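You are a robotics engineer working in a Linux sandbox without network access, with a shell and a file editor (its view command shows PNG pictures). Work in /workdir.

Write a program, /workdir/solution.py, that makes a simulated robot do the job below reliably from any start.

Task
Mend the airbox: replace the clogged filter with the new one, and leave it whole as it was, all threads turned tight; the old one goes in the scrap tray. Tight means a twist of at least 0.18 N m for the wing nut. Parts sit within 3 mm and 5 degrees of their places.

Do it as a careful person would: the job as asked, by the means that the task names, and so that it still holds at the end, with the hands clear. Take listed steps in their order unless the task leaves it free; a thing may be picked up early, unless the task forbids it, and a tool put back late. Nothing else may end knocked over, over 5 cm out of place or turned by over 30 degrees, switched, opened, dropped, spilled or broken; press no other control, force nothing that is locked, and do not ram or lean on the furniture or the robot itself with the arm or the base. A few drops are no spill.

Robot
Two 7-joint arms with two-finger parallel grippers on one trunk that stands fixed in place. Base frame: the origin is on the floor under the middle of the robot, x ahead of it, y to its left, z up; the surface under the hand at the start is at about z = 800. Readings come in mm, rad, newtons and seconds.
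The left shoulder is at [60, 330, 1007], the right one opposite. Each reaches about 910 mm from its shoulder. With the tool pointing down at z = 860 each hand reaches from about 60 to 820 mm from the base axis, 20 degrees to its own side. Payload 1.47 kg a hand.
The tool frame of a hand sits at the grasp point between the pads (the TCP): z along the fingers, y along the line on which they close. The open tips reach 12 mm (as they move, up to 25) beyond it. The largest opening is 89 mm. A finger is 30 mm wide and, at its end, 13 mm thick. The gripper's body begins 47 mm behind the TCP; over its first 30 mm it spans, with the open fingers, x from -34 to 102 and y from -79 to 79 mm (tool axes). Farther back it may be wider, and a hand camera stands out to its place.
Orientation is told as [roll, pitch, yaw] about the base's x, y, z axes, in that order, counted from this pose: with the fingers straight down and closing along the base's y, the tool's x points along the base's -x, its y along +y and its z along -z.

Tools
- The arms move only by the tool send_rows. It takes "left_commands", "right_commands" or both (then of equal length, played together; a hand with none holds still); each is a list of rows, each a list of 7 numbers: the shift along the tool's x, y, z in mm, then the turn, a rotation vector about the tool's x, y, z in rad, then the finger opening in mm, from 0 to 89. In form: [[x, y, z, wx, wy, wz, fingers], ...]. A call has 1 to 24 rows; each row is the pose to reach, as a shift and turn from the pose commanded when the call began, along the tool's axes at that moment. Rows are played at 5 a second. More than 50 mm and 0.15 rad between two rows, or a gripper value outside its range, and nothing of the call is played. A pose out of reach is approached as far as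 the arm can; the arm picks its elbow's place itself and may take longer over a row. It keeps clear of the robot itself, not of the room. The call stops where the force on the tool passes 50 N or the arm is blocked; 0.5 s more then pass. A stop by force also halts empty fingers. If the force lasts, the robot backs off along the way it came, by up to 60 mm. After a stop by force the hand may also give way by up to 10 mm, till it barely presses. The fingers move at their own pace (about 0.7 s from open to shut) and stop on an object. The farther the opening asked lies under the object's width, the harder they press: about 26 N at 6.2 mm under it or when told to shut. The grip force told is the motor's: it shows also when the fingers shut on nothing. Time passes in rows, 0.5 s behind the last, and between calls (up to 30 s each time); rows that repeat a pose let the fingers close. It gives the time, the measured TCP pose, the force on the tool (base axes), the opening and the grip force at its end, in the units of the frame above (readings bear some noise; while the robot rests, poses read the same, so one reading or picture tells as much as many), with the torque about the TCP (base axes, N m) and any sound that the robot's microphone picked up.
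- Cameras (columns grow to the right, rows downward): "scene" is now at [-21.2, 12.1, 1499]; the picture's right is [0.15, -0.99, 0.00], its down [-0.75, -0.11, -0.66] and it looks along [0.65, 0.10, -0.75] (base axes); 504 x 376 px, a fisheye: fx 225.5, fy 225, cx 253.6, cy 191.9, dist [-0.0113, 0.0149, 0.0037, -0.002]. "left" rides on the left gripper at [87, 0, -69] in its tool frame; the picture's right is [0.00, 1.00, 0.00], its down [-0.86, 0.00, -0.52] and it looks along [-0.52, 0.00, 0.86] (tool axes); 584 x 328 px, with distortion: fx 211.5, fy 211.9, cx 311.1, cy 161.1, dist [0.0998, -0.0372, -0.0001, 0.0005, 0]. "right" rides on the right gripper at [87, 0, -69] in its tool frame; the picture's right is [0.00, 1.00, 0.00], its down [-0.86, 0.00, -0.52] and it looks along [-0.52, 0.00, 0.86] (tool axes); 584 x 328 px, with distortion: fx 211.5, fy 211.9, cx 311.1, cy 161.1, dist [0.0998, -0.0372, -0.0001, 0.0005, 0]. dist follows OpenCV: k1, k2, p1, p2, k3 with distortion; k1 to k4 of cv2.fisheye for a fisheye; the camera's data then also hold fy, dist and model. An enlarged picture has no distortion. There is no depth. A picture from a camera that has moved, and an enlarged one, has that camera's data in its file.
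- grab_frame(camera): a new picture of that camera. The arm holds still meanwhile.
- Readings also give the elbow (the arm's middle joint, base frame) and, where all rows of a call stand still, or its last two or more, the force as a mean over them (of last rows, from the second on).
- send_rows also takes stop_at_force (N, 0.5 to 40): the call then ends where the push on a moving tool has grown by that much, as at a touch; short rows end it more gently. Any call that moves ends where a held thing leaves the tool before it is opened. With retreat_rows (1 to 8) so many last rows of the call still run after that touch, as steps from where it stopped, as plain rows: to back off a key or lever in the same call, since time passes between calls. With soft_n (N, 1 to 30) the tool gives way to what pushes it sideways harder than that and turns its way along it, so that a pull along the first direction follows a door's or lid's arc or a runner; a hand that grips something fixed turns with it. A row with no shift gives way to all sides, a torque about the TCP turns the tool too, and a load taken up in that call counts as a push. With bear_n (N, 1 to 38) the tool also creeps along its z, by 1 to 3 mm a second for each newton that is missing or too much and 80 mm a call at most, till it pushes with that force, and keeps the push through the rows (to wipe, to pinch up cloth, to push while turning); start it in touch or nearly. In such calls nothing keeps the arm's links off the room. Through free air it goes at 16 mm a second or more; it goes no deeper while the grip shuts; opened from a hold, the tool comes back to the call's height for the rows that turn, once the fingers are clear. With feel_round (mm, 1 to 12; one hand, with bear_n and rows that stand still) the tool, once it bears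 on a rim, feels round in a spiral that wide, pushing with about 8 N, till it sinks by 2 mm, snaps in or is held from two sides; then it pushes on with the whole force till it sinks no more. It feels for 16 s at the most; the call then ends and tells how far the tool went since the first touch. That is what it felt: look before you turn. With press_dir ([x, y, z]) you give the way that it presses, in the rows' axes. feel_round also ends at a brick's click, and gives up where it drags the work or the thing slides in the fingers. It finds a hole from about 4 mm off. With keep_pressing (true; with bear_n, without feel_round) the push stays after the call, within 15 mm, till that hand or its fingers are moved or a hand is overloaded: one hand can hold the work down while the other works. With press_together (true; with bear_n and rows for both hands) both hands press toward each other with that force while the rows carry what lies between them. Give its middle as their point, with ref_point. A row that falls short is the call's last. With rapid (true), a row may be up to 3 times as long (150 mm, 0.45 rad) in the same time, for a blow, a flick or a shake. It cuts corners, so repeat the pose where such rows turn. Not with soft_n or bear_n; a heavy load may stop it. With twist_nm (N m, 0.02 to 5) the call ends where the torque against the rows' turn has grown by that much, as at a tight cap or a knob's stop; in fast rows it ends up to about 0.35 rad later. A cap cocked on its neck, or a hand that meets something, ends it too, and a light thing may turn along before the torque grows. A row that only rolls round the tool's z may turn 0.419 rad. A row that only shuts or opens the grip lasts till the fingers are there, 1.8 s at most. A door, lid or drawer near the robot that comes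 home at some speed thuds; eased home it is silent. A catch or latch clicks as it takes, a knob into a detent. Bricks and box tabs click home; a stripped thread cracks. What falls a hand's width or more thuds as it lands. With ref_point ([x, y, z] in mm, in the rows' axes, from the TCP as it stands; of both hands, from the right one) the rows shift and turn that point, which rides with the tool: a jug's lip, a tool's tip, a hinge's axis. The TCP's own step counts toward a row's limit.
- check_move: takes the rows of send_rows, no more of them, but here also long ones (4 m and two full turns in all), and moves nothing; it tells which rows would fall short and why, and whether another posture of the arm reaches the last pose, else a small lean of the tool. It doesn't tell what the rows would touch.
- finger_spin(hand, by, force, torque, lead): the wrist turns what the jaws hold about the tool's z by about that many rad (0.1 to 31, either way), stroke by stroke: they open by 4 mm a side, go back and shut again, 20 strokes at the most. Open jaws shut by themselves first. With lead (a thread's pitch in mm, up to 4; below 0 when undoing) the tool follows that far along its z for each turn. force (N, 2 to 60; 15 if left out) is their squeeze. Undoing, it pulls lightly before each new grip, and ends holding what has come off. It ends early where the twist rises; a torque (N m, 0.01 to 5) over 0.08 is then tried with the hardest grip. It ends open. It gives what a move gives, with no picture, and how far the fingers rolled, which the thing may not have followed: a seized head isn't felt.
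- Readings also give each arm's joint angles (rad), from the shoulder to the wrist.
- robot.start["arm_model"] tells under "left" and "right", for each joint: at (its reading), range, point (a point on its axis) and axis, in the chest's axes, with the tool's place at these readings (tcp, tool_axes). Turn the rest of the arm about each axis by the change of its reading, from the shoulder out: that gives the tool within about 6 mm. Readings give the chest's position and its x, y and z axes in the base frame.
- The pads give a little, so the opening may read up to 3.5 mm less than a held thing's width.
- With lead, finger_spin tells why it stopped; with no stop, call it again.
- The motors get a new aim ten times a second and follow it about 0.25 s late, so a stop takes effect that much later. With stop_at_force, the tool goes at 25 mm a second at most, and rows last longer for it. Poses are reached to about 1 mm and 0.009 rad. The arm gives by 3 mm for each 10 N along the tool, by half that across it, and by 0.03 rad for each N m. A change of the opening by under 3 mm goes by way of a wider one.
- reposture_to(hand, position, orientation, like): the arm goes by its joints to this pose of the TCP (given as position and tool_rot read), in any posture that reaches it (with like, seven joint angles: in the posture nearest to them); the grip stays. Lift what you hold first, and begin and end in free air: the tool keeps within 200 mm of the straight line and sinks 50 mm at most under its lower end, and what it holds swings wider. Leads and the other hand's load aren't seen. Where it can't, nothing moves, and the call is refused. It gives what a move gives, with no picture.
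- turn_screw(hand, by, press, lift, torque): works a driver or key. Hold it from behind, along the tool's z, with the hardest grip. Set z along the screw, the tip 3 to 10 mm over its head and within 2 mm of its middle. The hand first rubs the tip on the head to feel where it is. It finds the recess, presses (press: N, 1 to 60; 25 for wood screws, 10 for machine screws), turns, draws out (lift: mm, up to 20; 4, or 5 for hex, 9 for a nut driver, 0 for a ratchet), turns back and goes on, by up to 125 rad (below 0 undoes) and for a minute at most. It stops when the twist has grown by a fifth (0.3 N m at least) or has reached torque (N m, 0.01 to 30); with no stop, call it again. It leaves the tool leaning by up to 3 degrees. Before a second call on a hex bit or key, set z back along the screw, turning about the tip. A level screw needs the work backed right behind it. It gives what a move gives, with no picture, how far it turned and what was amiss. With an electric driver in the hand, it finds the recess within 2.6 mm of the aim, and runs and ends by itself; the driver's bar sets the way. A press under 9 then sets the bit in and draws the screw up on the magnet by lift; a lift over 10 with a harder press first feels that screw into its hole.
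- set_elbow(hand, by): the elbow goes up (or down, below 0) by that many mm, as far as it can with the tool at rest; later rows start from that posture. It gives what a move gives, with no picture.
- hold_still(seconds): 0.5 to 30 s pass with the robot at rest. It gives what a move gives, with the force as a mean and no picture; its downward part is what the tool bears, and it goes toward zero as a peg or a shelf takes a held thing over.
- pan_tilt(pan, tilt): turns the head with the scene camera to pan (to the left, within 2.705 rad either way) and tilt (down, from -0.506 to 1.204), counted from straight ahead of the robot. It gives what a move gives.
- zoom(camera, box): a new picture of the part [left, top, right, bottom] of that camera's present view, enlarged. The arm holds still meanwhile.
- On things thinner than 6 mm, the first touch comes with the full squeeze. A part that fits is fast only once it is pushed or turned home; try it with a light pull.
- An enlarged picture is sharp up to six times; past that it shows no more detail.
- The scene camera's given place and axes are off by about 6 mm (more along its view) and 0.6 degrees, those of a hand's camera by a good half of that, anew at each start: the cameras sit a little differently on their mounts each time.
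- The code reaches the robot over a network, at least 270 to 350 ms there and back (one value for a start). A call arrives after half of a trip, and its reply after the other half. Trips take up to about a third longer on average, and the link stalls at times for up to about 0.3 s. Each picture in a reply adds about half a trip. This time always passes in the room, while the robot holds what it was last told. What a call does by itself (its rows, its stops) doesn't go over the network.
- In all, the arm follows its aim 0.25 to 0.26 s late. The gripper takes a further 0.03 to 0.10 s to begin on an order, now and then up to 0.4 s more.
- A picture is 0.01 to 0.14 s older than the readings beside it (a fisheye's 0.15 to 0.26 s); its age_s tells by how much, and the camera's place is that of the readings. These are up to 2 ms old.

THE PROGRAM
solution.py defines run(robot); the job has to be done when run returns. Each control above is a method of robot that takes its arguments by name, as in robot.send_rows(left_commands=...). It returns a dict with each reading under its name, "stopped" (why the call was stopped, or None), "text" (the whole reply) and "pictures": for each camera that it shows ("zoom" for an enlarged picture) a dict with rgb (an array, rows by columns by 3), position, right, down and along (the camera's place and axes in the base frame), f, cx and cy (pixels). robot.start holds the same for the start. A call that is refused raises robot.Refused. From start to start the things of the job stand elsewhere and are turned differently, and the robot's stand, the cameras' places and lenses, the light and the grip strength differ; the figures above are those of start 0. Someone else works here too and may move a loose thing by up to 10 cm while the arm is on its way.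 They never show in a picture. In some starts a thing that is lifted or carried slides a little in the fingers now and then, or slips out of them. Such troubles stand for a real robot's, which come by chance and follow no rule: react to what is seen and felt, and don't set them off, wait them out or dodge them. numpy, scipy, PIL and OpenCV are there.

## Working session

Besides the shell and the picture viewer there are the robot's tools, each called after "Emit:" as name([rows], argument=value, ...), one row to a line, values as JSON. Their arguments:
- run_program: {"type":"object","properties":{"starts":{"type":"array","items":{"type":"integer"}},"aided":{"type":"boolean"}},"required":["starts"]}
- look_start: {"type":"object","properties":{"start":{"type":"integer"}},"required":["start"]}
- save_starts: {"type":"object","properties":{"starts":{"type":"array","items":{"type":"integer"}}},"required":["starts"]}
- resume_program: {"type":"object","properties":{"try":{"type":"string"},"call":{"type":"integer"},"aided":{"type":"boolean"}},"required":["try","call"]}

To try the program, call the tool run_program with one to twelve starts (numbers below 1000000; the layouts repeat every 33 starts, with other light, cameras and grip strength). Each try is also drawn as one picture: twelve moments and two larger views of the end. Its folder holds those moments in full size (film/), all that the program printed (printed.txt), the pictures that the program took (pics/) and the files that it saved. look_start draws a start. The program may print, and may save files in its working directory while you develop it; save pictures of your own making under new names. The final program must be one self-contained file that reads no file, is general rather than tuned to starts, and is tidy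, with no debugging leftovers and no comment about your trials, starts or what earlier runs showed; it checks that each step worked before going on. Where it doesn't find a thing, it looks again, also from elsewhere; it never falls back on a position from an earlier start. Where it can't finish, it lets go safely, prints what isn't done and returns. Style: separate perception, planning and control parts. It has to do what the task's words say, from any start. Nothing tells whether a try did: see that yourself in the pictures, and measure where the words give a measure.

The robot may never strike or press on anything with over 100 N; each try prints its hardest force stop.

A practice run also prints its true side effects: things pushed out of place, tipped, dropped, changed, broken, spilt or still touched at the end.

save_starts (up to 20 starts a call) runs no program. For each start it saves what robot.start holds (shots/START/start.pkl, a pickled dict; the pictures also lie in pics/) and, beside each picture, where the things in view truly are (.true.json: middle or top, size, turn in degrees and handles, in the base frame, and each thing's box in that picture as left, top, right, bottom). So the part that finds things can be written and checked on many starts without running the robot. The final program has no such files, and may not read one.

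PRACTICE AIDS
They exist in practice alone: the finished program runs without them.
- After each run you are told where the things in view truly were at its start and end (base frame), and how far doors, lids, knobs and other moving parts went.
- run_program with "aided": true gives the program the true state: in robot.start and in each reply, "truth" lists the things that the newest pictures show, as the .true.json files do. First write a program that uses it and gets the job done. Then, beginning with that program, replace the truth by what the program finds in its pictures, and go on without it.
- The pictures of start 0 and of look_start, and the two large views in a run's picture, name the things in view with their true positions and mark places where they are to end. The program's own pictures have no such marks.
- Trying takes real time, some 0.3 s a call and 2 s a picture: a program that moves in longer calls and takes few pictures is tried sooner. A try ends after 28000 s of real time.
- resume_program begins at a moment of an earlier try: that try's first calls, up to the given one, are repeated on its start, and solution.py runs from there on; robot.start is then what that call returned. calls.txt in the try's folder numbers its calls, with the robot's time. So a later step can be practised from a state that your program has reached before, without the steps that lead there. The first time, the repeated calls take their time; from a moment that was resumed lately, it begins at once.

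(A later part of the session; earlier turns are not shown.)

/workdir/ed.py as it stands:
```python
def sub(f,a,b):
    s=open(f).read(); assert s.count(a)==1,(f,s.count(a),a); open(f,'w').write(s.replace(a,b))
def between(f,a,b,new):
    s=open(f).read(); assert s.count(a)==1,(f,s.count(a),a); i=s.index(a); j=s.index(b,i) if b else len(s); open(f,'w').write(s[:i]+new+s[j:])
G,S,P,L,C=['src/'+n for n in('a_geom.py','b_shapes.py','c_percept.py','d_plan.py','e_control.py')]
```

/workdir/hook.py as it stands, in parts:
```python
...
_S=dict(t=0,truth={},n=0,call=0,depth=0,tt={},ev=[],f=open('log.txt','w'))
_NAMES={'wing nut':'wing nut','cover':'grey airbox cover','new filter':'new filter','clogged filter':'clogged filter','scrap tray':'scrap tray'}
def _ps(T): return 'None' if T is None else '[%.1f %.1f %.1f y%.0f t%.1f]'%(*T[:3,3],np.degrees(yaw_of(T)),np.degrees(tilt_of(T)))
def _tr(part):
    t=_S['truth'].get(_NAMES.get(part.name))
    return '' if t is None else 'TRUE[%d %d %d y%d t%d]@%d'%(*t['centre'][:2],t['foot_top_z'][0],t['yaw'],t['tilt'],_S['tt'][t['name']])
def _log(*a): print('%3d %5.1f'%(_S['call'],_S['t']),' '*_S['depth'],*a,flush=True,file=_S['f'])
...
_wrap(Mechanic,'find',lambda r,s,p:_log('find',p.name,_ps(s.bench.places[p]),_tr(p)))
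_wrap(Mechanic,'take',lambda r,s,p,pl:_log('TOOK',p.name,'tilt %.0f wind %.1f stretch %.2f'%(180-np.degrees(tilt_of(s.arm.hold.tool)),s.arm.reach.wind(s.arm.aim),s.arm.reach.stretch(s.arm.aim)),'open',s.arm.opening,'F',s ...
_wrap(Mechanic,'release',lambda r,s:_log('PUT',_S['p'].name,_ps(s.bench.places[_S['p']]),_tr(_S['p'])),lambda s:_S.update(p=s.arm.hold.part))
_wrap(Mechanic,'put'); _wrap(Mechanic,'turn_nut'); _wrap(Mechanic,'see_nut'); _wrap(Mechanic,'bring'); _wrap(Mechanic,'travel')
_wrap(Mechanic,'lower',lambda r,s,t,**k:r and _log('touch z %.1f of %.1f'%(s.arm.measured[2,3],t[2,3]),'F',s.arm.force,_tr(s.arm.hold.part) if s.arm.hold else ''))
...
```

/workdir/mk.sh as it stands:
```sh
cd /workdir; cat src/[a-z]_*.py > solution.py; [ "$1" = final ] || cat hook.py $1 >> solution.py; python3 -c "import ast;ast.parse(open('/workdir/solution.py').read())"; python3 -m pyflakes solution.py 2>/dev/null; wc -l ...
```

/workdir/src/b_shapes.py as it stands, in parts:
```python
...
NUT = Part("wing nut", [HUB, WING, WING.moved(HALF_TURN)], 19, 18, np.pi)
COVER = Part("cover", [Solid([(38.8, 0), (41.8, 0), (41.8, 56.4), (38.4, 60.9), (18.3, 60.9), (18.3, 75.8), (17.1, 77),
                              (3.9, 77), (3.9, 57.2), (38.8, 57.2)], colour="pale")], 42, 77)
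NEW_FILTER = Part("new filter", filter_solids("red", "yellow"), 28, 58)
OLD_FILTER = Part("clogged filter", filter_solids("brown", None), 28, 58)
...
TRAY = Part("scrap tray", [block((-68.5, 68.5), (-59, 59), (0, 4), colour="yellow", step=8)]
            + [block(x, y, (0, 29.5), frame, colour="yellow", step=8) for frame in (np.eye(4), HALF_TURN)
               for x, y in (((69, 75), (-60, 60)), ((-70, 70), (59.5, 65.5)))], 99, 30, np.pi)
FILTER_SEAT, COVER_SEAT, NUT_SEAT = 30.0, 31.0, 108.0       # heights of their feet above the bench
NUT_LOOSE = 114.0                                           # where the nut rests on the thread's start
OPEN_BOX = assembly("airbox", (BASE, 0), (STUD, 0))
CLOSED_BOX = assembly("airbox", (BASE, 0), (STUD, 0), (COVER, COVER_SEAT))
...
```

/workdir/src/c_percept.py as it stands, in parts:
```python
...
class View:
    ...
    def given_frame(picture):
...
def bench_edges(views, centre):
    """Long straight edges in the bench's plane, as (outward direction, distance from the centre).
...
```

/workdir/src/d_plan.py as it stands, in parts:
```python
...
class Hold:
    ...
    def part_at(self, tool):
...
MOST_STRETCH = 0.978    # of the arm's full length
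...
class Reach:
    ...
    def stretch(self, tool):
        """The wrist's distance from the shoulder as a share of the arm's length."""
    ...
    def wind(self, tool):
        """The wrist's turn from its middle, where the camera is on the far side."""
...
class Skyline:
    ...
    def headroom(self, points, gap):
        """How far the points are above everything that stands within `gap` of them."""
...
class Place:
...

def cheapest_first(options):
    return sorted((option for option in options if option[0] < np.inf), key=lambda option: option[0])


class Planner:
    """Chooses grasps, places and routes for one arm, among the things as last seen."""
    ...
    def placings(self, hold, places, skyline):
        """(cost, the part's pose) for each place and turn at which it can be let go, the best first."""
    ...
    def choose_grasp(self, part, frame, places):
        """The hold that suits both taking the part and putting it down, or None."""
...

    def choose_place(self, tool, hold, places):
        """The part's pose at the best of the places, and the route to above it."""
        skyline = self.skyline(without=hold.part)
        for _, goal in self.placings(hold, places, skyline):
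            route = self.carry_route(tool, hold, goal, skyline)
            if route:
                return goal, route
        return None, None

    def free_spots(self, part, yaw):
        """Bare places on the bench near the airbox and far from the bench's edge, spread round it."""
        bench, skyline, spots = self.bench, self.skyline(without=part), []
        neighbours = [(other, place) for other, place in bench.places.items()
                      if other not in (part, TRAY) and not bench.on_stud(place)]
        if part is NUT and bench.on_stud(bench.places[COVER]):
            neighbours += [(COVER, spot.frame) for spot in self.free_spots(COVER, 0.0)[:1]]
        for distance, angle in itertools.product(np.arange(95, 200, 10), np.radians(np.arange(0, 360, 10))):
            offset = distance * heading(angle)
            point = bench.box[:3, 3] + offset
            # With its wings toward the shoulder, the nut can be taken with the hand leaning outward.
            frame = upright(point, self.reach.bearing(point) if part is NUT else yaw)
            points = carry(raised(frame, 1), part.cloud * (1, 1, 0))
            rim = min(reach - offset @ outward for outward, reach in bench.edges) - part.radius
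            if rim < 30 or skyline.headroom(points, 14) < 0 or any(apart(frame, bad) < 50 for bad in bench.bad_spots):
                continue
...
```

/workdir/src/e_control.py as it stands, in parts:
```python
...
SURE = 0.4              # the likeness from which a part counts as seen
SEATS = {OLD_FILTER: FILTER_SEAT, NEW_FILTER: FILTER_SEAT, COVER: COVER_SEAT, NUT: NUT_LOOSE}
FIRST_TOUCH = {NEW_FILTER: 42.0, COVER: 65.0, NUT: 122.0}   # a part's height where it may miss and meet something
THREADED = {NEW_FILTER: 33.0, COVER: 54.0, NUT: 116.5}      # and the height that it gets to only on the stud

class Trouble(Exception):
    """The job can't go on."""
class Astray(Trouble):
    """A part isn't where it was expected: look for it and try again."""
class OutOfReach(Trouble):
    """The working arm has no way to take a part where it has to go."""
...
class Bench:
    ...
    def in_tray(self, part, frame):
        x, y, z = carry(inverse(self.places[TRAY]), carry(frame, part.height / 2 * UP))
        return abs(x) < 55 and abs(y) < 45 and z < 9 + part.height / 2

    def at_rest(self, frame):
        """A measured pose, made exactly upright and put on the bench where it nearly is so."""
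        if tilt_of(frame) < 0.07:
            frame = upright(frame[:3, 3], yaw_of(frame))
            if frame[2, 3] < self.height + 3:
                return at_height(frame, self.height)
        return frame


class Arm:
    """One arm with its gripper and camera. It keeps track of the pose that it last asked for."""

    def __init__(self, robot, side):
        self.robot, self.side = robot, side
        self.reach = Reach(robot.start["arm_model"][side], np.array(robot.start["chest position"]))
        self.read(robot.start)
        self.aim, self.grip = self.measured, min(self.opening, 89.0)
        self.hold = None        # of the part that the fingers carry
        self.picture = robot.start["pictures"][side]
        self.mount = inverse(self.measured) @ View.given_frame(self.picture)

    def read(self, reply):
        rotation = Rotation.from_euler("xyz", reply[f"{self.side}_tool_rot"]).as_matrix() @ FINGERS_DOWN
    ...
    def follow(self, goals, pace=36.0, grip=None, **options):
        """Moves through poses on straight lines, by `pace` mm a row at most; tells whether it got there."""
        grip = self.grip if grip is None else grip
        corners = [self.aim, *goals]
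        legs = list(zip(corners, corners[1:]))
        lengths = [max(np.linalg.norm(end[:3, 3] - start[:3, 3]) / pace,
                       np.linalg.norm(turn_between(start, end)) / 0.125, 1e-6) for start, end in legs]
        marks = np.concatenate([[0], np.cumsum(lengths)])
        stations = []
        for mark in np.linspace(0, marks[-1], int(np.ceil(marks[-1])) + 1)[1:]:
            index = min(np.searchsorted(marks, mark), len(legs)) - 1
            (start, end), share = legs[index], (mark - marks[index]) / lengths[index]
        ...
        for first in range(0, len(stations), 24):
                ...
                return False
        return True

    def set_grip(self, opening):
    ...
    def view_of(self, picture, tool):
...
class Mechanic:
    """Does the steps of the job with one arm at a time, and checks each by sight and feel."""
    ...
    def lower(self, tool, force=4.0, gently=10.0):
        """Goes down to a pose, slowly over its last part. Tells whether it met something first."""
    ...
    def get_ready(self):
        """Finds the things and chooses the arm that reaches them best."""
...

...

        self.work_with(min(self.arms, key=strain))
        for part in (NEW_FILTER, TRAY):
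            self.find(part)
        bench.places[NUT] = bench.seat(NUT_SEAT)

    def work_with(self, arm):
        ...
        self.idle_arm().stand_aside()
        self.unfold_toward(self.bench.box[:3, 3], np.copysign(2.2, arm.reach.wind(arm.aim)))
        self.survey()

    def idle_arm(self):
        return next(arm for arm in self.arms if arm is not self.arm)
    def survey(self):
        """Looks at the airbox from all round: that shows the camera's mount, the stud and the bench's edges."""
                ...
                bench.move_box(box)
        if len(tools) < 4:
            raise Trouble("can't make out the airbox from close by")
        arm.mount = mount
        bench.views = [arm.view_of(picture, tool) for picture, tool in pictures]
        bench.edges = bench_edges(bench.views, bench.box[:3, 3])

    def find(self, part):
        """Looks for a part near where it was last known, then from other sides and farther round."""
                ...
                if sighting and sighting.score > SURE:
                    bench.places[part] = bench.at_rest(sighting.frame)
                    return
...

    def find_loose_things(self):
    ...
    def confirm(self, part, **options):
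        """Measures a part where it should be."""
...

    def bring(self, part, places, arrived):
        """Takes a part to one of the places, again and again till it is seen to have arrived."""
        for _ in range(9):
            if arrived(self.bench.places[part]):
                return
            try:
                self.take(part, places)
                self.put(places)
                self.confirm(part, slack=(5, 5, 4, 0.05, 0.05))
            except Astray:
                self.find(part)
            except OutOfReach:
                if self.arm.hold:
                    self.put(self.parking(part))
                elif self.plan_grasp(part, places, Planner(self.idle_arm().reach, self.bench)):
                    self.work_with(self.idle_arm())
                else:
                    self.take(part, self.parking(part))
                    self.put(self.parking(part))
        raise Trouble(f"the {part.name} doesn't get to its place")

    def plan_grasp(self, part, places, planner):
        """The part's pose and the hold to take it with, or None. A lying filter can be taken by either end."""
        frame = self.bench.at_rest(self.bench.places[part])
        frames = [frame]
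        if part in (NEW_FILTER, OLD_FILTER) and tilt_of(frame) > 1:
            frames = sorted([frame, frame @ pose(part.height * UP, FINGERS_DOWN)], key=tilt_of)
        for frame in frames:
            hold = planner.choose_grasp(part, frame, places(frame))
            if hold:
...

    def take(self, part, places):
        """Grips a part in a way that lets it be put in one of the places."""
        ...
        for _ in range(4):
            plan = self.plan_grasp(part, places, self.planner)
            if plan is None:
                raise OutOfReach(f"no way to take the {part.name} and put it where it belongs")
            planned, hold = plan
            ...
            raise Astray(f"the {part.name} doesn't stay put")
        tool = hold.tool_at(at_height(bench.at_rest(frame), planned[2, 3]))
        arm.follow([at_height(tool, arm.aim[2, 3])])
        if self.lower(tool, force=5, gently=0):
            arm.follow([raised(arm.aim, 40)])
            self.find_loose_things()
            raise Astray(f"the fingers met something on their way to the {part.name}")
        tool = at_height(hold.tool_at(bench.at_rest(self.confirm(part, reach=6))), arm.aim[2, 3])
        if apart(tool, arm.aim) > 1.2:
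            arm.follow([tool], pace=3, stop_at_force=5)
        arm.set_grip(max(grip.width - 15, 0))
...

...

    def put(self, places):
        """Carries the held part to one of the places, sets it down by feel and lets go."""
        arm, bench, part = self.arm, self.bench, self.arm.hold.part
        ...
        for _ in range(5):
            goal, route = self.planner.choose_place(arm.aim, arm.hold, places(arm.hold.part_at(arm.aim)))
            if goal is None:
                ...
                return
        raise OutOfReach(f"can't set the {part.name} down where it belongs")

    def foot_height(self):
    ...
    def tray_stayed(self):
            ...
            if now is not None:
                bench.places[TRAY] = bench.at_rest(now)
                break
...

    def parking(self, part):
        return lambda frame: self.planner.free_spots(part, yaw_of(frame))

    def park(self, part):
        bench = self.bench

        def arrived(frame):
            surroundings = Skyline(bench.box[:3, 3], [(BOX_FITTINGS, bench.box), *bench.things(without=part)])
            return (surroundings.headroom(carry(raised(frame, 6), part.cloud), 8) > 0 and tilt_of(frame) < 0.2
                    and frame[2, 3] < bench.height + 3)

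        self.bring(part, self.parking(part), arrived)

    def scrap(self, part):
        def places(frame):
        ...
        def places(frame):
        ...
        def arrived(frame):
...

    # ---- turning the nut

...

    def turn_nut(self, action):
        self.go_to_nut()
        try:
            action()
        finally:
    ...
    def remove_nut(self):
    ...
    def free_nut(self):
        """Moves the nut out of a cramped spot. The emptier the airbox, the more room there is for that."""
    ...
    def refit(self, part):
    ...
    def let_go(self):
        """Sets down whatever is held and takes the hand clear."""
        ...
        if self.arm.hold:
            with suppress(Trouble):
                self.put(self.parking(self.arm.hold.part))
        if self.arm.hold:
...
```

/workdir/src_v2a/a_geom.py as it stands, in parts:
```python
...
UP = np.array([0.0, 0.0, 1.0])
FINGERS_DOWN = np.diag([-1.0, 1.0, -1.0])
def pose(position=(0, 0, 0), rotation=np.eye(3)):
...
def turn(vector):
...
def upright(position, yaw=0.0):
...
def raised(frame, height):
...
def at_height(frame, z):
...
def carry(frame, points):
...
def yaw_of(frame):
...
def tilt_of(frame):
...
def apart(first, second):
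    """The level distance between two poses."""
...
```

```bash
cd /workdir; python3 - <<'E'
from ed import *
between(C,'    def bring(self, part','    def take(self','''    def bring(self, part, places, arrived):
        """Takes a part to one of the places, again and again till it is seen to have arrived."""
        for _ in range(10):
            if arrived(self.bench.places[part]):
                return
            try:
                self.move(part, places)
            except (Astray, Stuck) as trouble:
                if part is NUT and isinstance(trouble, Stuck):
                    raise
                self.find(part)
        raise Trouble(f"the {part.name} doesn't get to its place")

    def move(self, part, places):
        """Takes a part to one of the places with either arm or, failing that, to a spot where it lies better."""
        planners = [self.planner, Planner(self.idle_arm().reach, self.bench)]
        for goals, planner in itertools.product((places, parking), planners):
            if planner.plan_grasp(part, goals):
                break
        else:
            raise OutOfReach(f"no way to take the {part.name}")
        if planner is not self.planner:
            self.work_with(self.idle_arm())
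        self.take(part, goals)
        if not (self.put(goals) or self.put(parking)):
            raise Trouble(f"can't set the {part.name} down")
        self.confirm(part, slack=(5, 5, 4, 0.05, 0.05))

''')
sub(C,'''            plan = self.plan_grasp(part, places, self.planner)
            if plan is None:
                raise OutOfReach(f"no way to take the {part.name} and put it where it belongs")''','''            plan = self.planner.plan_grasp(part, places)
            if plan is None:
                raise Astray(f"the {part.name} lies where this arm can't take it")''')
sub(C,'''        if self.lower(tool, force=5, gently=0):
            arm.follow([raised(arm.aim, 40)])
            self.find_loose_things()
            raise Astray(f"the fingers met something on their way to the {part.name}")
''','''        if self.lower(tool, force=5, gently=0):
            blocked = arm.aim[2, 3] > tool[2, 3] + 3.5
            arm.follow([raised(arm.aim, 40 if blocked else 2)])
            if blocked:
                self.find_loose_things()
                raise Astray(f"the fingers met something on their way to the {part.name}")
''')
sub(C,'''        """Carries the held part to one of the places, sets it down by feel and lets go."""''','''        """Carries the held part to one of the places, sets it down by feel and lets go; tells whether it could."""''')
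sub(C,'self.planner.choose_place(arm.aim, arm.hold, places(arm.hold.part_at(arm.aim)))','self.planner.choose_place(arm.aim, arm.hold, places)')
sub(C,'''                return
        raise OutOfReach(f"can't set the {part.name} down where it belongs")''','''                return True
        return False''')
between(C,'    def parking(self','    # ---- turning the nut','''    def park(self, part):
        self.bring(part, parking, lambda frame: self.planner.stands_free(part, frame))

    def scrap(self, part):
        self.bring(part, in_the_tray, lambda frame: self.bench.in_tray(part, frame))

    def seat(self, part):
        self.bring(part, on_the_stud, lambda frame: self.bench.seated(part, frame))

''')
between(C,'    def at_rest(self','class Arm:','''    def seated(self, part, frame):
        return (apart(frame, self.box) < 3 and frame[2, 3] < self.height + SEATS[part] + 3
                and tilt_of(frame) < (0.2 if part is NUT else 0.045))

    def at_rest(self, part, frame):
        """A measured pose, made exactly upright and put on the bench or the tray's floor where it nearly is so."""
        if tilt_of(frame) > 0.07:
            return frame
        frame = upright(frame[:3, 3], yaw_of(frame))
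        floor = self.height + TRAY_FLOOR * (part is not TRAY and self.in_tray(part, frame))
        return at_height(frame, floor) if frame[2, 3] < floor + 3 else frame


''')
sub(C,'return abs(x) < 55 and abs(y) < 45 and z < 9 + part.height / 2','return abs(x) < 66 and abs(y) < 56 and z < TRAY_FLOOR + 5 + max(part.height / 2, part.radius)')
s=open(C).read()
s=s.replace('bench.at_rest(sighting.frame)','bench.at_rest(part, sighting.frame)').replace('bench.at_rest(frame), planned','bench.at_rest(part, frame), planned').replace('bench.at_rest(self.confirm(','bench.at_rest(part, self.confirm(').replace('bench.at_rest(now)','bench.at_rest(TRAY, now)')
s=s.replace('''            with suppress(Trouble):
                self.put(self.parking(self.arm.hold.part))''','''            with suppress(Trouble):
                self.put(parking)''')
s=s.replace('''SEATS = {OLD_FILTER: FILTER_SEAT, NEW_FILTER: FILTER_SEAT, COVER: COVER_SEAT, NUT: NUT_LOOSE}
''','')
open(C,'w').write(s)
sub(S,'OPEN_BOX = assembly','SEATS = {OLD_FILTER: FILTER_SEAT, NEW_FILTER: FILTER_SEAT, COVER: COVER_SEAT, NUT: NUT_LOOSE}\nTRAY_FLOOR = 4.0\nOPEN_BOX = assembly')
sub(L,'''def cheapest_first(options):''','''# The three kinds of goal. Each gives the places for a part that is now at `frame`.

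def parking(planner, part, frame):
    return planner.free_spots(part, yaw_of(frame))


def in_the_tray(planner, part, frame):
    return [Place(upright(carry(planner.bench.places[TRAY], (x, y, TRAY_FLOOR)), yaw_of(frame)), 1.5 * np.hypot(x, y))
            for x, y in ((0, 0), (20, 0), (-20, 0), (0, 12), (0, -12))]


def on_the_stud(planner, part, frame):
    if part is COVER:
        return [Place(planner.bench.seat(COVER_SEAT), turn_cost=300)]
    return [Place(planner.bench.seat(SEATS[part], yaw_of(frame)))]


def cheapest_first(options):''')
sub(L,'''    def choose_place(self, tool, hold, places):
        """The part's pose at the best of the places, and the route to above it."""
        skyline = self.skyline(without=hold.part)
        for _, goal in self.placings(hold, places, skyline):''','''    def plan_grasp(self, part, goals):
        """The part's pose and the hold to take it with, or None. A lying filter can be taken by either end."""
        frame = self.bench.at_rest(part, self.bench.places[part])
        frames = [frame]
        if part in (NEW_FILTER, OLD_FILTER) and tilt_of(frame) > 1:
            frames = sorted([frame, frame @ pose(part.height * UP, FINGERS_DOWN)], key=tilt_of)
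        for frame in frames:
            hold = self.choose_grasp(part, frame, goals(self, part, frame))
            if hold:
                return frame, hold
        return None

    def choose_place(self, tool, hold, goals):
        """The part's pose at the best of the places, and the route to above it."""
        skyline = self.skyline(without=hold.part)
        for _, goal in self.placings(hold, goals(self, hold.part, hold.part_at(tool)), skyline):''')
sub(L,'''    def free_spots(self''','''    def stands_free(self, part, frame):
        """Whether a part stands upright on the bench with room round it."""
        return (tilt_of(frame) < 0.2 and frame[2, 3] < self.bench.height + 3 and apart(frame, self.bench.box) > 98
                and not self.bench.in_tray(part, frame)
                and self.skyline(without=part).headroom(carry(raised(frame, 5), part.cloud), 6) > 0)

    def free_spots(self''')
sub(L,'np.arange(95, 200, 10)','np.arange(105, 200, 10)')
s=open(C).read(); s=s.replace('def bring(self, part, places,','def bring(self, part, goals,').replace('self.move(part, places)','self.move(part, goals)')
s=s.replace('''    def move(self, part, places):''','''    def move(self, part, wanted):''').replace('itertools.product((places, parking)','itertools.product((wanted, parking)')
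s=s.replace('def take(self, part, places)','def take(self, part, goals)').replace('plan_grasp(part, places)','plan_grasp(part, goals)').replace('def put(self, places)','def put(self, goals)').replace('arm.hold, places)','arm.hold, goals)')
open(C,'w').write(s)
# survey once for each arm
sub(C,'''        self.work_with(min(self.arms, key=strain))
''','''        self.work_with(min(self.arms, key=strain))
        if not self.arm.calibrated:
            raise Trouble("can't make out the airbox from close by")
''')
sub(C,'''arm.reach.wind(arm.aim)))
        self.survey()''','''arm.reach.wind(arm.aim)))
        for _ in range(2):
            if not arm.calibrated:
                self.survey()''')
sub(C,'''        if len(tools) < 4:
            raise Trouble("can't make out the airbox from close by")
        arm.mount = mount
        bench.views = [arm.view_of(picture, tool) for picture, tool in pictures]
        bench.edges = bench_edges(bench.views, bench.box[:3, 3])''','''        if len(tools) >= 4:
            arm.mount, arm.calibrated = mount, True
            bench.views += [arm.view_of(picture, tool) for picture, tool in pictures]
            bench.edges = bench_edges(bench.views, bench.box[:3, 3])''')
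sub(C,'''View.given_frame(self.picture)
''','''View.given_frame(self.picture)
        self.calibrated = False
''')
sub(C,'''    def turn_nut(self, action):
''','''    def turn_nut(self, action):
        if self.arm.reach.stretch(pose(carry(self.bench.box, 180 * UP), FINGERS_DOWN)) > MOST_STRETCH:
            self.work_with(self.idle_arm())
''')
E
sed -i "s/_wrap(Mechanic,'put');/_wrap(Mechanic,'put'); _wrap(Mechanic,'move'); _wrap(Mechanic,'work_with',lambda r,s,a:_log('ARM',a.side));/" hook.py
cat >> hook.py <<'E'

_pin=pin_down
def pin_down(views,part,guess,others):
    r=_pin(views,part,guess,others); _log('pin',part.name,_ps(r.frame),'%.2f'%r.score,'guess',_ps(guess),_tr(part)); return r
E
sed -i "s/'tilt %.0f wind %.1f stretch %.2f'%(/'g%d tilt %.0f wind %.1f stretch %.2f'%(GRIPS[p].index(s.arm.hold.grip),/; s/'TRUE\[%d %d %d y%d t%d\]@%d'%(\*t\['centre'\]\[:2\],t\['foot_top_z'\]\[0\]/'TRUE[%d %d %d y%d t%d]@%d'%(*t['centre'][:2],t['foot_top_z'][0]/" hook.py
cat > inject.py <<'E'

def _inject():
    send=Arm.send; rng=_S['rng']
    def dropping(s,rows,**o):
        if s.hold and not o and len(rows)>=4 and _S.get('p_drop',0)>rng.random():
            k=int(rng.integers(1,len(rows))); h=s.hold
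            at=h.part_at(s.aim@pose(rows[k][:3],turn(rows[k][3:6])))
            rows=[list(r) for r in rows[:k+3]]
            for r in rows[k:]: r[6]=h.grip.width+14
            send(s,rows); s.hold=None; send(s,[[0,0,0,0,0,0,0 if h.part is NUT and 0 else h.grip.width+14]]*2); s.hold=h; s.opening=0
            b=_S['m'].bench.box; t=_S['truth'].get(_NAMES[h.part.name])
            _log('INJECT',h.part.name,'at r %.0f z %.0f'%(apart(at,b),at[2,3]-800),'-> r %.0f moved %.0f'%(np.linalg.norm(t['centre'][:2]-b[:2,3]),np.linalg.norm(t['centre'][:2]-at[:2,3])),_tr(h.part))
            return False
        return send(s,rows,**o)
    Arm.send=dropping
def _run(robot):
    m=Mechanic(robot)
    try:
        m.get_ready(); _S['p_drop']=0.4; m.remove_nut(); m.park(COVER); m.scrap(OLD_FILTER)
        for i in range(3):
            m.refit(NEW_FILTER); m.refit(COVER)
            try: m.seat(NUT)
            except OutOfReach: m.park(COVER); m.refit(COVER); m.seat(NUT)
            _log('ROUND',i)
            if _S['call']>520 or i==2: break
            m.free_nut(); m.park(COVER); m.park(NEW_FILTER)
    except Trouble as e: print('Stopped',e); _log('STOPPED',e)
    _S['p_drop']=0; m.let_go()
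E
bash mk.sh inject.py; grep -n "places" src/e_control.py | grep -v "bench.places\|self.places"
```

```text
1777 solution.py
191:        """The rough places of the airbox, the new filter and the tray."""
390:        """Takes a part to one of the places, again and again till it is seen to have arrived."""
403:        """Takes a part to one of the places with either arm or, failing that, to a spot where it lies better."""
418:        """Grips a part in a way that lets it be put in one of the places."""
470:        """Carries the held part to one of the places, sets it down by feel and lets go; tells whether it could."""
```

```bash
cd /workdir; cat > lint.py <<'E'
import ast,builtins,symtable,sys,re
s=open('/workdir/solution.py').read(); t=symtable.symtable(s,'s','exec'); g={x.get_name() for x in t.get_symbols() if x.is_assigned() or x.is_imported() or x.is_namespace()}|set(dir(builtins))
used=set()
def walk(t):
    for x in t.get_symbols():
        if x.is_global() and x.is_referenced():
            used.add(x.get_name())
            if x.get_name() not in g: print('undefined',x.get_name(),'in',t.get_name())
        if t.get_type()=='function' and x.is_local() and not x.is_referenced() and not x.is_parameter() and x.get_name()!='_' and not any(x.get_name() in [y.get_name() for y in c.get_symbols()] for c in t.get_children()): print('unused local',x.get_name(),'in',t.get_name())
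    for c in t.get_children(): walk(c)
walk(t)
tree=ast.parse(s); defs={n.name for n in ast.walk(tree) if isinstance(n,ast.FunctionDef)}|{n.attr for n in ast.walk(tree) if isinstance(n,ast.Attribute) and isinstance(n.ctx,ast.Store)}|{n.target.id for n in ast.walk(tree) if isinstance(n,ast.AnnAssign)}|{'CELL','HALF'}
for n in ast.walk(tree):
    if isinstance(n,ast.Attribute) and n.attr not in defs:
        b=ast.unparse(n.value).split('.')[-1]
        if b in('self','arm','bench','planner','lookout','hold','grip','part','view','reach','mechanic'): print('attr?',ast.unparse(n),n.lineno)
if 'final' in sys.argv:
    for n in g-set(dir(builtins)):
        if len(re.findall(r'\b%s\b'%n,s))<2 and n!='run': print('unused global',n)
    for n in defs:
        if len(re.findall(r'\b%s\b'%n,s))<2 and n not in('run','__init__'): print('unused def',n)
    for i,l in enumerate(s.split('\n')):
        if len(l)>120: print('long',i+1,len(l))
E
python3 lint.py
```

```text
unused local x1 in _creases
unused local z1 in _creases
unused local floor in pin_down
unused local disc in clutter
unused local leans in between
unused local spins in between
unused local shift in move_box
unused local middle in find
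```

Emit:
run_program(starts=[0,4,5,9,12,17,25,28,16,19,23,32], aided=true)

```text
start 0: the program ran to its end; ended at 3379 s after 1398 calls; force stops 0; side effects: none; picture: runs/025_start0/film.png
truly, at the start (base frame, mm): new filter middle [788.0, 101.0, 829.0], turned -101.0 degrees; grey airbox cover middle [651.0, 127.0, 870.0], turned -135.0 degrees; wing nut middle [651.0, 127.0, 917.0], turned -135.0 degrees; scrap tray top [528.0, -10.0, 804.0], turned -137.0 degrees; scrap tray middle [528.0, -10.0, 815.0], turned -137.0 degrees
truly, at the end (base frame, mm): new filter middle [673.0, 14.0, 828.0], turned 178.0 degrees; grey airbox cover middle [785.0, 205.0, 838.0], turned -123.0 degrees; wing nut middle [700.0, 284.0, 806.0], turned -90.0 degrees; clogged filter middle [528.0, -11.0, 833.0], turned -136.0 degrees; scrap tray top [528.0, -10.0, 804.0], turned -137.0 degrees; scrap tray middle [528.0, -10.0, 815.0], turned -137.0 degrees
truly, parts that move: gear selector star turns from 0 (shut) to 216 (open) degrees: 0 at the start, 0 to 0 on the way, 0 at the end; crankshaft turns from 0 (shut) to 360 (open) degrees: 0 at the start, 0 to 0 on the way, 0 at the end; main shaft turns from 0 (shut) to 360 (open) degrees: 0 at the start, 0 to 0 on the way, 0 at the end
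Stopped the new filter doesn't get to its place

start 4: the program ran to its end; ended at 1311 s after 638 calls; force stops 0; side effects: none; picture: runs/025_start4/film.png
truly, at the start (base frame, mm): new filter middle [622.0, 446.0, 829.0], turned -112.0 degrees; grey airbox cover middle [520.0, 350.0, 870.0], turned -90.0 degrees; wing nut middle [520.0, 350.0, 917.0], turned -90.0 degrees; scrap tray top [614.0, 165.0, 804.0], turned -111.0 degrees
truly, at the end (base frame, mm): new filter middle [520.0, 350.0, 859.0], turned -113.0 degrees; grey airbox cover middle [521.0, 350.0, 870.0], turned -19.0 degrees; wing nut middle [520.0, 350.0, 923.0], turned 5.0 degrees; clogged filter middle [614.0, 164.0, 833.0], turned -90.0 degrees; scrap tray top [614.0, 165.0, 804.0], turned -111.0 degrees; scrap tray middle [614.0, 165.0, 815.0], turned -111.0 degrees
truly, parts that move: gear selector star turns from 0 (shut) to 216 (open) degrees: 0 at the start, 0 to 0 on the way, 0 at the end; crankshaft turns from 0 (shut) to 360 (open) degrees: 0 at the start, 0 to 0 on the way, 0 at the end; right carton flap turns from 0 (shut) to 190 (open) degrees: -0 at the start, -0 to -0 on the way, -0 at the end; main shaft turns from 0 (shut) to 360 (open) degrees: 0 at the start, 0 to 0 on the way, 0 at the end; left carton flap turns from 0 (shut) to 190 (open) degrees: -0 at the start, -0 to -0 on the way, -0 at the end

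start 5: the program ran to its end; ended at 663 s after 295 calls; force stops 0; side effects: none; picture: runs/025_start5/film.png
truly, at the start (base frame, mm): new filter middle [386.0, 476.0, 829.0], turned 58.0 degrees; grey airbox cover middle [370.0, 350.0, 870.0], turned -90.0 degrees; wing nut middle [370.0, 350.0, 917.0], turned -90.0 degrees; scrap tray top [431.0, 198.0, 804.0], turned -75.0 degrees; scrap tray middle [431.0, 198.0, 815.0], turned -75.0 degrees
truly, at the end (base frame, mm): new filter middle [370.0, 350.0, 859.0], turned 58.0 degrees; grey airbox cover middle [544.0, 416.0, 838.0], turned 23.0 degrees; wing nut middle [544.0, 287.0, 809.0], turned -5.0 degrees; clogged filter middle [430.0, 197.0, 833.0], turned -96.0 degrees; scrap tray top [431.0, 198.0, 804.0], turned -75.0 degrees; scrap tray middle [431.0, 198.0, 815.0], turned -75.0 degrees
truly, parts that move: gear selector star turns from 0 (shut) to 216 (open) degrees: 0 at the start, 0 to 0 on the way, 0 at the end; crankshaft turns from 0 (shut) to 360 (open) degrees: 0 at the start, 0 to 0 on the way, 0 at the end; main shaft turns from 0 (shut) to 360 (open) degrees: 0 at the start, 0 to 0 on the way, 0 at the end; right carton flap turns from 0 (shut) to 190 (open) degrees: -0 at the start, -0 to -0 on the way, -0 at the end
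Stopped no way to take the cover

start 9: the program ran to its end; ended at 648 s after 250 calls; force stops 0; side effects: none; picture: runs/025_start9/film.png
truly, at the start (base frame, mm): new filter middle [734.0, 241.0, 829.0], turned 56.0 degrees; grey airbox cover middle [651.0, 127.0, 870.0], turned -135.0 degrees; wing nut middle [651.0, 127.0, 917.0], turned -135.0 degrees; scrap tray top [556.0, -42.0, 804.0], turned -100.0 degrees; scrap tray middle [556.0, -42.0, 815.0], turned -100.0 degrees
truly, at the end (base frame, mm): new filter middle [734.0, 241.0, 829.0], turned 56.0 degrees; grey airbox cover middle [663.0, -224.0, 842.0], turned 81.0 degrees; wing nut middle [509.0, 102.0, 809.0], turned 153.0 degrees; clogged filter middle [651.0, 127.0, 859.0], turned -135.0 degrees; scrap tray top [554.0, -42.0, 804.0], turned -100.0 degrees; scrap tray middle [554.0, -42.0, 815.0], turned -100.0 degrees
truly, parts that move: gear selector star turns from 0 (shut) to 216 (open) degrees: 0 at the start, 0 to 0 on the way, 0 at the end; crankshaft turns from 0 (shut) to 360 (open) degrees: 0 at the start, 0 to 0 on the way, 0 at the end; main shaft turns from 0 (shut) to 360 (open) degrees: 0 at the start, 0 to 0 on the way, 0 at the end; right carton flap turns from 0 (shut) to 190 (open) degrees: -0 at the start, -0 to -0 on the way, -0 at the end
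Stopped no way to take the cover

start 12: the program ran to its end; ended at 541 s after 246 calls; force stops 0; side effects: none; picture: runs/025_start12/film.png
truly, at the start (base frame, mm): new filter middle [572.0, 433.0, 829.0], turned 90.0 degrees; grey airbox cover middle [370.0, 350.0, 870.0], turned -90.0 degrees; wing nut middle [370.0, 350.0, 917.0], turned -90.0 degrees; scrap tray top [388.0, 156.0, 804.0], turned -112.0 degrees; scrap tray middle [388.0, 156.0, 815.0], turned -112.0 degrees; bolt dish middle [620.0, 555.0, 821.0], turned -90.0 degrees; cover bolt middle [745.0, 357.0, 938.0], turned -90.0 degrees; cover bolt middle [740.0, 220.0, 938.0], turned -90.0 degrees; spanner middle [680.0, 40.0, 804.0], turned 2.0 degrees; spanner middle [680.0, 85.0, 803.0], turned 2.0 degrees; gear selector star middle [762.0, 260.0, 913.0], turned to 0.0 degrees (shut 0.0, open 216.0)
truly, at the end (base frame, mm): new filter middle [572.0, 433.0, 829.0], turned 90.0 degrees; grey airbox cover middle [407.0, 656.0, 838.0], turned 150.0 degrees; wing nut middle [488.0, 282.0, 809.0], turned -6.0 degrees; clogged filter middle [370.0, 350.0, 859.0], turned -90.0 degrees; scrap tray top [388.0, 156.0, 804.0], turned -112.0 degrees; scrap tray middle [388.0, 156.0, 815.0], turned -112.0 degrees
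truly, parts that move: gear selector star turns from 0 (shut) to 216 (open) degrees: 0 at the start, 0 to 0 on the way, 0 at the end; crankshaft turns from 0 (shut) to 360 (open) degrees: 0 at the start, 0 to 0 on the way, 0 at the end; main shaft turns from 0 (shut) to 360 (open) degrees: 0 at the start, 0 to 0 on the way, 0 at the end; right carton flap turns from 0 (shut) to 190 (open) degrees: -0 at the start, -0 to -0 on the way, -0 at the end
Stopped no way to take the cover

start 17: the program ran to its end; ended at 853 s after 352 calls; force stops 0; side effects: none; picture: runs/025_start17/film.png
truly, at the start (base frame, mm): new filter middle [731.0, 238.0, 829.0], turned -25.0 degrees; grey airbox cover middle [615.0, 92.0, 870.0], turned -135.0 degrees; wing nut middle [615.0, 92.0, 917.0], turned -135.0 degrees; scrap tray top [527.0, -82.0, 804.0], turned -108.0 degrees; scrap tray middle [527.0, -82.0, 815.0], turned -108.0 degrees
truly, at the end (base frame, mm): new filter middle [615.0, 92.0, 859.0], turned -25.0 degrees; grey airbox cover middle [728.0, -114.0, 842.0], turned -163.0 degrees; wing nut middle [472.0, 66.0, 809.0], turned 147.0 degrees; clogged filter middle [534.0, -87.0, 832.0], turned 162.0 degrees; scrap tray top [527.0, -82.0, 804.0], turned -108.0 degrees; scrap tray middle [527.0, -82.0, 815.0], turned -108.0 degrees
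truly, parts that move: gear selector star turns from 0 (shut) to 216 (open) degrees: 0 at the start, 0 to 0 on the way, 0 at the end; crankshaft turns from 0 (shut) to 360 (open) degrees: 0 at the start, 0 to 0 on the way, 0 at the end; main shaft turns from 0 (shut) to 360 (open) degrees: 0 at the start, 0 to 0 on the way, 0 at the end; right carton flap turns from 0 (shut) to 190 (open) degrees: -0 at the start, -0 to -0 on the way, -0 at the end
Stopped no way to take the cover

start 25: the program ran to its end; ended at 1769 s after 780 calls; force stops 0; side effects: af cover on the floor; picture: runs/025_start25/film.png
truly, at the start (base frame, mm): new filter middle [731.0, 86.0, 829.0], turned 33.0 degrees; grey airbox cover middle [615.0, 21.0, 870.0], turned -135.0 degrees; wing nut middle [615.0, 21.0, 917.0], turned -135.0 degrees; scrap tray top [574.0, -175.0, 804.0], turned -158.0 degrees; scrap tray middle [574.0, -175.0, 815.0], turned -158.0 degrees
truly, at the end (base frame, mm): new filter middle [615.0, 21.0, 859.0], turned 38.0 degrees; grey airbox cover middle [846.0, 283.0, 42.0], turned -145.0 degrees; wing nut middle [482.0, -57.0, 809.0], turned 137.0 degrees; clogged filter middle [572.0, -176.0, 833.0], turned -135.0 degrees; scrap tray top [574.0, -175.0, 804.0], turned -158.0 degrees; scrap tray middle [574.0, -175.0, 815.0], turned -158.0 degrees
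truly, parts that move: gear selector star turns from 0 (shut) to 216 (open) degrees: 0 at the start, 0 to 0 on the way, 0 at the end; crankshaft turns from 0 (shut) to 360 (open) degrees: 0 at the start, 0 to 0 on the way, 0 at the end; main shaft turns from 0 (shut) to 360 (open) degrees: 0 at the start, 0 to 0 on the way, 0 at the end; right carton flap turns from 0 (shut) to 190 (open) degrees: -0 at the start, -0 to -0 on the way, -0 at the end
Stopped can't find the cover

start 28: the program ran to its end; ended at 369 s after 171 calls; force stops 0; side effects: none; picture: runs/025_start28/film.png
truly, at the start (base frame, mm): new filter middle [810.0, 59.0, 829.0], turned -69.0 degrees; grey airbox cover middle [580.0, -85.0, 870.0], turned -135.0 degrees; wing nut middle [580.0, -85.0, 917.0], turned -135.0 degrees; scrap tray top [527.0, -301.0, 804.0], turned -145.0 degrees
truly, at the end (base frame, mm): new filter middle [810.0, 59.0, 829.0], turned -69.0 degrees; grey airbox cover middle [715.0, -7.0, 838.0], turned -135.0 degrees; wing nut middle [454.0, -192.0, 809.0], turned -53.0 degrees; clogged filter middle [506.0, -192.0, 828.0], turned -54.0 degrees; scrap tray top [527.0, -302.0, 804.0], turned -145.0 degrees; scrap tray middle [527.0, -302.0, 815.0], turned -145.0 degrees
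truly, parts that move: gear selector star turns from 0 (shut) to 216 (open) degrees: 0 at the start, 0 to 0 on the way, 0 at the end; right carton flap turns from 0 (shut) to 190 (open) degrees: -0 at the start, -0 to -0 on the way, -0 at the end; crankshaft turns from 0 (shut) to 360 (open) degrees: 0 at the start, 0 to 0 on the way, 0 at the end; main shaft turns from 0 (shut) to 360 (open) degrees: 0 at the start, 0 to 0 on the way, 0 at the end
Stopped no way to take the clogged filter

start 16: the program ran to its end; ended at 1657 s after 539 calls; force stops 0; side effects: none; picture: runs/025_start16/film.png
truly, at the start (base frame, mm): new filter middle [640.0, 24.0, 829.0], turned 112.0 degrees; grey airbox cover middle [544.0, -49.0, 870.0], turned -135.0 degrees; wing nut middle [544.0, -49.0, 917.0], turned -135.0 degrees; scrap tray top [471.0, -204.0, 804.0], turned -102.0 degrees; scrap tray middle [471.0, -204.0, 815.0], turned -102.0 degrees
truly, at the end (base frame, mm): new filter middle [544.0, -50.0, 859.0], turned 142.0 degrees; grey airbox cover middle [643.0, -218.0, 838.0], turned -139.0 degrees; wing nut middle [670.0, -241.0, 868.0], turned -149.0 degrees; clogged filter middle [470.0, -204.0, 833.0], turned -138.0 degrees; scrap tray top [471.0, -204.0, 804.0], turned -102.0 degrees; scrap tray middle [471.0, -204.0, 815.0], turned -102.0 degrees; cover bolt middle [714.0, -403.0, 938.0], turned -135.0 degrees; cover bolt middle [815.0, -310.0, 938.0], turned -135.0 degrees
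truly, parts that move: gear selector star turns from 0 (shut) to 216 (open) degrees: 0 at the start, 0 to 0 on the way, 0 at the end; crankshaft turns from 0 (shut) to 360 (open) degrees: 0 at the start, 0 to 0 on the way, 0 at the end; main shaft turns from 0 (shut) to 360 (open) degrees: 0 at the start, 0 to 0 on the way, 0 at the end; right carton flap turns from 0 (shut) to 190 (open) degrees: -0 at the start, -0 to -0 on the way, -0 at the end
Stopped can't find the wing nut

start 19: the program ran to its end; ended at 898 s after 369 calls; force stops 0; side effects: none; picture: runs/025_start19/film.png
truly, at the start (base frame, mm): new filter middle [647.0, 31.0, 829.0], turned -55.0 degrees; grey airbox cover middle [544.0, 92.0, 870.0], turned -135.0 degrees; wing nut middle [544.0, 92.0, 917.0], turned -135.0 degrees; scrap tray top [456.0, -101.0, 804.0], turned -106.0 degrees; scrap tray middle [456.0, -101.0, 815.0], turned -106.0 degrees; cover bolt middle [714.0, -261.0, 938.0], turned -135.0 degrees; spanner middle [577.0, -314.0, 803.0], turned -43.0 degrees; spanner middle [545.0, -346.0, 804.0], turned -43.0 degrees
truly, at the end (base frame, mm): new filter middle [544.0, 91.0, 859.0], turned -77.0 degrees; grey airbox cover middle [805.0, 159.0, 842.0], turned 116.0 degrees; wing nut middle [418.0, 46.0, 809.0], turned -39.0 degrees; clogged filter middle [455.0, -102.0, 833.0], turned -135.0 degrees; scrap tray top [456.0, -101.0, 804.0], turned -106.0 degrees; scrap tray middle [456.0, -101.0, 815.0], turned -106.0 degrees
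truly, parts that move: gear selector star turns from 0 (shut) to 216 (open) degrees: 0 at the start, 0 to 0 on the way, 0 at the end; crankshaft turns from 0 (shut) to 360 (open) degrees: 0 at the start, 0 to 0 on the way, 0 at the end; main shaft turns from 0 (shut) to 360 (open) degrees: 0 at the start, 0 to 0 on the way, 0 at the end; right carton flap turns from 0 (shut) to 190 (open) degrees: -0 at the start, -0 to -0 on the way, -0 at the end
Stopped can't find the cover

start 23: the program ran to its end; ended at 1735 s after 665 calls; force stops 0; side effects: af old was dropped, not set down; picture: runs/025_start23/film.png
truly, at the start (base frame, mm): new filter middle [716.0, -44.0, 829.0], turned 9.0 degrees; grey airbox cover middle [580.0, -14.0, 870.0], turned -135.0 degrees; wing nut middle [580.0, -14.0, 917.0], turned -135.0 degrees; scrap tray top [505.0, -211.0, 804.0], turned -120.0 degrees; scrap tray middle [505.0, -211.0, 815.0], turned -120.0 degrees; cover bolt middle [750.0, -367.0, 938.0], turned -135.0 degrees; spanner middle [612.0, -420.0, 803.0], turned -43.0 degrees; spanner middle [580.0, -452.0, 804.0], turned -43.0 degrees; gear selector star middle [793.0, -355.0, 913.0], turned to 0.0 degrees (shut 0.0, open 216.0)
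truly, at the end (base frame, mm): new filter middle [716.0, -44.0, 829.0], turned 9.0 degrees; grey airbox cover middle [652.0, -140.0, 838.0], turned -142.0 degrees; wing nut middle [431.0, -58.0, 809.0], turned -98.0 degrees; clogged filter middle [490.0, -80.0, 828.0], turned -67.0 degrees; scrap tray top [501.0, -213.0, 804.0], turned -121.0 degrees; scrap tray middle [501.0, -213.0, 815.0], turned -121.0 degrees
truly, parts that move: gear selector star turns from 0 (shut) to 216 (open) degrees: 0 at the start, 0 to 0 on the way, 0 at the end; crankshaft turns from 0 (shut) to 360 (open) degrees: 0 at the start, 0 to 0 on the way, 0 at the end; main shaft turns from 0 (shut) to 360 (open) degrees: 0 at the start, 0 to 0 on the way, 0 at the end
Stopped no way to take the clogged filter

start 32: the program ran to its end; ended at 1088 s after 533 calls; force stops 0; side effects: none; picture: runs/025_start32/film.png
truly, at the start (base frame, mm): new filter middle [452.0, 553.0, 829.0], turned 168.0 degrees; grey airbox cover middle [370.0, 350.0, 870.0], turned -90.0 degrees; wing nut middle [370.0, 350.0, 917.0], turned -90.0 degrees; scrap tray top [440.0, 173.0, 804.0], turned -103.0 degrees; scrap tray middle [440.0, 173.0, 815.0], turned -103.0 degrees; bolt dish middle [620.0, 555.0, 821.0], turned -90.0 degrees; spanner middle [680.0, 40.0, 804.0], turned 2.0 degrees
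truly, at the end (base frame, mm): new filter middle [370.0, 351.0, 859.0], turned 173.0 degrees; grey airbox cover middle [369.0, 350.0, 870.0], turned -106.0 degrees; wing nut middle [370.0, 350.0, 923.0], turned -146.0 degrees; clogged filter middle [441.0, 170.0, 833.0], turned -91.0 degrees; scrap tray top [440.0, 173.0, 804.0], turned -103.0 degrees; scrap tray middle [440.0, 173.0, 815.0], turned -103.0 degrees
truly, parts that move: gear selector star turns from 0 (shut) to 216 (open) degrees: 0 at the start, 0 to 0 on the way, 0 at the end; crankshaft turns from 0 (shut) to 360 (open) degrees: 0 at the start, 0 to 0 on the way, 0 at the end; right carton flap turns from 0 (shut) to 190 (open) degrees: -0 at the start, -0 to -0 on the way, -0 at the end; main shaft turns from 0 (shut) to 360 (open) degrees: 0 at the start, 0 to 0 on the way, 0 at the end
```

```bash
cd /workdir; for d in $(ls -d runs/025_start* | sort -V); do echo "== $d"; grep -E "INJECT|left the tool|STOPPED|ARM|ROUND" $d/log.txt | sed -E 's/ +/ /g; s/send_rows stopped in//; s/\(left hand\): the held thing//; s/@[0-9]+//; s/INJECT //' | cut -d' ' -f1,3- | cut -c1-110; done
```

```text
== runs/025_start0
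 77.3 ARM left
156 clogged filter at r 1 z 114 -> r 1 moved 2 TRUE[650 127 830 y-136 t0]
238 !  row 10  left the tool; the commanded pose is now the measured one 
259 wing nut at r 117 z 51 -> r 118 moved 4 TRUE[728 217 800 y-156 t0]
279 wing nut at r 65 z 109 -> r 101 moved 42 TRUE[696 218 800 y-111 t0]
309 ROUND 0
340 cover at r 155 z 90 -> r 139 moved 17 TRUE[695 -4 800 y-134 t0]
361 new filter at r 94 z 90 -> r 175 moved 116 TRUE[717 289 800 y-64 t90]
382 !  row 24  left the tool; the commanded pose is now the measured one 
427 !  row 8  left the tool; the commanded pose is now the measured one 
501 ROUND 1
513 wing nut at r 69 z 106 -> r 164 moved 96 TRUE[700 284 795 y-90 t122]
533 !  row 11  left the tool; the commanded pose is now the measured one 
553 cover at r 4 z 127 -> r 18 moved 22 TRUE[655 145 823 y-129 t37]
593 new filter at r 69 z 90 -> r 127 moved 59 TRUE[708 14 789 y-179 t90]
642 ARM right
652 !  row 8 (right hand): the held thing left the tool; the commanded pose is now the measured one 
690 new filter at r 49 z 105 -> r 116 moved 69 TRUE[673 14 797 y178 t90]
703 ARM left
1396 STOPPED the new filter doesn't get to its place
== runs/025_start4
 77.1 ARM left
118 wing nut at r 125 z 90 -> r 116 moved 9 TRUE[521 466 800 y36 t0]
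181 new filter at r 0 z 70 -> r 0 moved 0 TRUE[520 350 830 y-113 t0]
201 cover at r 135 z 51 -> r 169 moved 40 TRUE[686 315 800 y-90 t0]
251 ROUND 0
282 cover at r 70 z 105 -> r 282 moved 213 TRUE[658 596 786 y169 t90]
514 new filter at r 106 z 90 -> r 121 moved 16 TRUE[635 310 800 y-113 t0]
534 new filter at r 122 z 75 -> r 123 moved 2 TRUE[636 308 800 y-112 t0]
557 new filter at r 0 z 93 -> r 0 moved 0 TRUE[520 350 830 y-113 t0]
576 !  row 12  left the tool; the commanded pose is now the measured one ['heard: thud']
636 ROUND 1
== runs/025_start5
 77.5 ARM left
156 clogged filter at r 1 z 89 -> r 1 moved 2 TRUE[369 350 830 y-90 t0]
177 clogged filter at r 49 z 106 -> r 69 moved 20 TRUE[397 286 804 y-114 t60]
238 cover at r 28 z 139 -> r 186 moved 158 TRUE[544 415 799 y23 t179]
293 STOPPED no way to take the cover
== runs/025_start9
 80.0 ARM left
133 cover at r 101 z 90 -> r 352 moved 258 TRUE[663 -224 777 y81 t143]
248 STOPPED no way to take the cover
== runs/025_start12
 77.3 ARM left
174 cover at r 114 z 90 -> r 309 moved 199 TRUE[411 656 797 y150 t175]
244 STOPPED no way to take the cover
== runs/025_start16
 80.0 ARM right
173 new filter at r 121 z 50 -> r 120 moved 1 TRUE[640 24 800 y112 t0]
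193 new filter at r 0 z 139 -> r 113 moved 113 TRUE[634 19 800 y142 t180]
228 new filter at r 107 z 90 -> r 112 moved 5 TRUE[633 19 800 y143 t180]
251 new filter at r 0 z 116 -> r 1 moved 1 TRUE[544 -50 830 y142 t180]
293 wing nut at r 44 z 125 -> r 36 moved 16 TRUE[572 -73 888 y-149 t90]
537 STOPPED can't find the wing nut
== runs/025_start17
 80.4 ARM left
152 clogged filter at r 1 z 91 -> r 0 moved 0 TRUE[615 92 830 y-136 t0]
173 clogged filter at r 143 z 90 -> r 196 moved 54 TRUE[534 -87 794 y162 t90]
232 cover at r 66 z 119 -> r 235 moved 169 TRUE[728 -114 783 y-163 t143]
350 STOPPED no way to take the cover
== runs/025_start19
 77.3 ARM left
133 cover at r 0 z 90 -> r 1 moved 1 TRUE[544 92 831 y-134 t0]
193 new filter at r 45 z 101 -> r 148 moved 104 TRUE[656 -6 796 y97 t90]
217 new filter at r 0 z 47 -> r 1 moved 1 TRUE[544 91 830 y-78 t180]
237 cover at r 50 z 139 -> r 269 moved 222 TRUE[805 159 798 y116 t90]
367 STOPPED can't find the cover
== runs/025_start23
 81.4 ARM right
157 cover at r 149 z 71 -> r 155 moved 12 TRUE[621 -163 796 y-139 t23]
197 clogged filter at r 135 z 90 -> r 118 moved 114 TRUE[467 -47 789 y-24 t90]
217 clogged filter at r 161 z 119 -> r 112 moved 50 TRUE[490 -80 800 y-67 t90]
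281 ARM left
663 STOPPED no way to take the clogged filter
== runs/025_start25
 79.6 ARM left
186 new filter at r 154 z 90 -> r 165 moved 11 TRUE[780 35 800 y35 t0]
209 new filter at r 0 z 104 -> r 1 moved 1 TRUE[615 22 830 y37 t0]
229 cover at r 0 z 103 -> r 19 moved 19 TRUE[601 9 828 y-132 t37]
347 ROUND 0
420 new filter at r 0 z 70 -> r 1 moved 1 TRUE[615 22 830 y38 t0]
481 ROUND 1
511 !  row 7  left the tool; the commanded pose is now the measured one 
588 !  row 8  left the tool; the commanded pose is now the measured one 
608 cover at r 145 z 48 -> r 143 moved 2 TRUE[746 79 800 y-9 t0]
628 cover at r 138 z 90 -> r 153 moved 31 TRUE[764 56 800 y-8 t0]
648 cover at r 27 z 139 -> r 376 moved 380 TRUE[488 375 6 y-117 t68]
778 STOPPED can't find the cover
== runs/025_start28
 76.8 ARM left
160 clogged filter at r 95 z 90 -> r 130 moved 53 TRUE[506 -192 792 y-54 t90]
169 STOPPED no way to take the clogged filter
== runs/025_start32
 79.4 ARM left
155 wing nut at r 40 z 128 -> r 31 moved 9 TRUE[400 340 892 y60 t0]
194 cover at r 40 z 139 -> r 18 moved 22 TRUE[386 359 823 y-78 t37]
278 cover at r 0 z 79 -> r 0 moved 0 TRUE[370 350 831 y-112 t0]
298 wing nut at r 122 z 90 -> r 124 moved 3 TRUE[372 474 800 y-139 t0]
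318 wing nut at r 0 z 139 -> r 14 moved 14 TRUE[371 364 908 y-127 t0]
353 !  row 1  left the tool; the commanded pose is now the measured one 
362 ROUND 0
374 wing nut at r 165 z 90 -> r 147 moved 18 TRUE[373 497 800 y-145 t0]
433 new filter at r 137 z 52 -> r 139 moved 3 TRUE[502 305 800 y173 t0]
477 cover at r 0 z 88 -> r 1 moved 1 TRUE[369 350 831 y-106 t0]
531 ROUND 1
```

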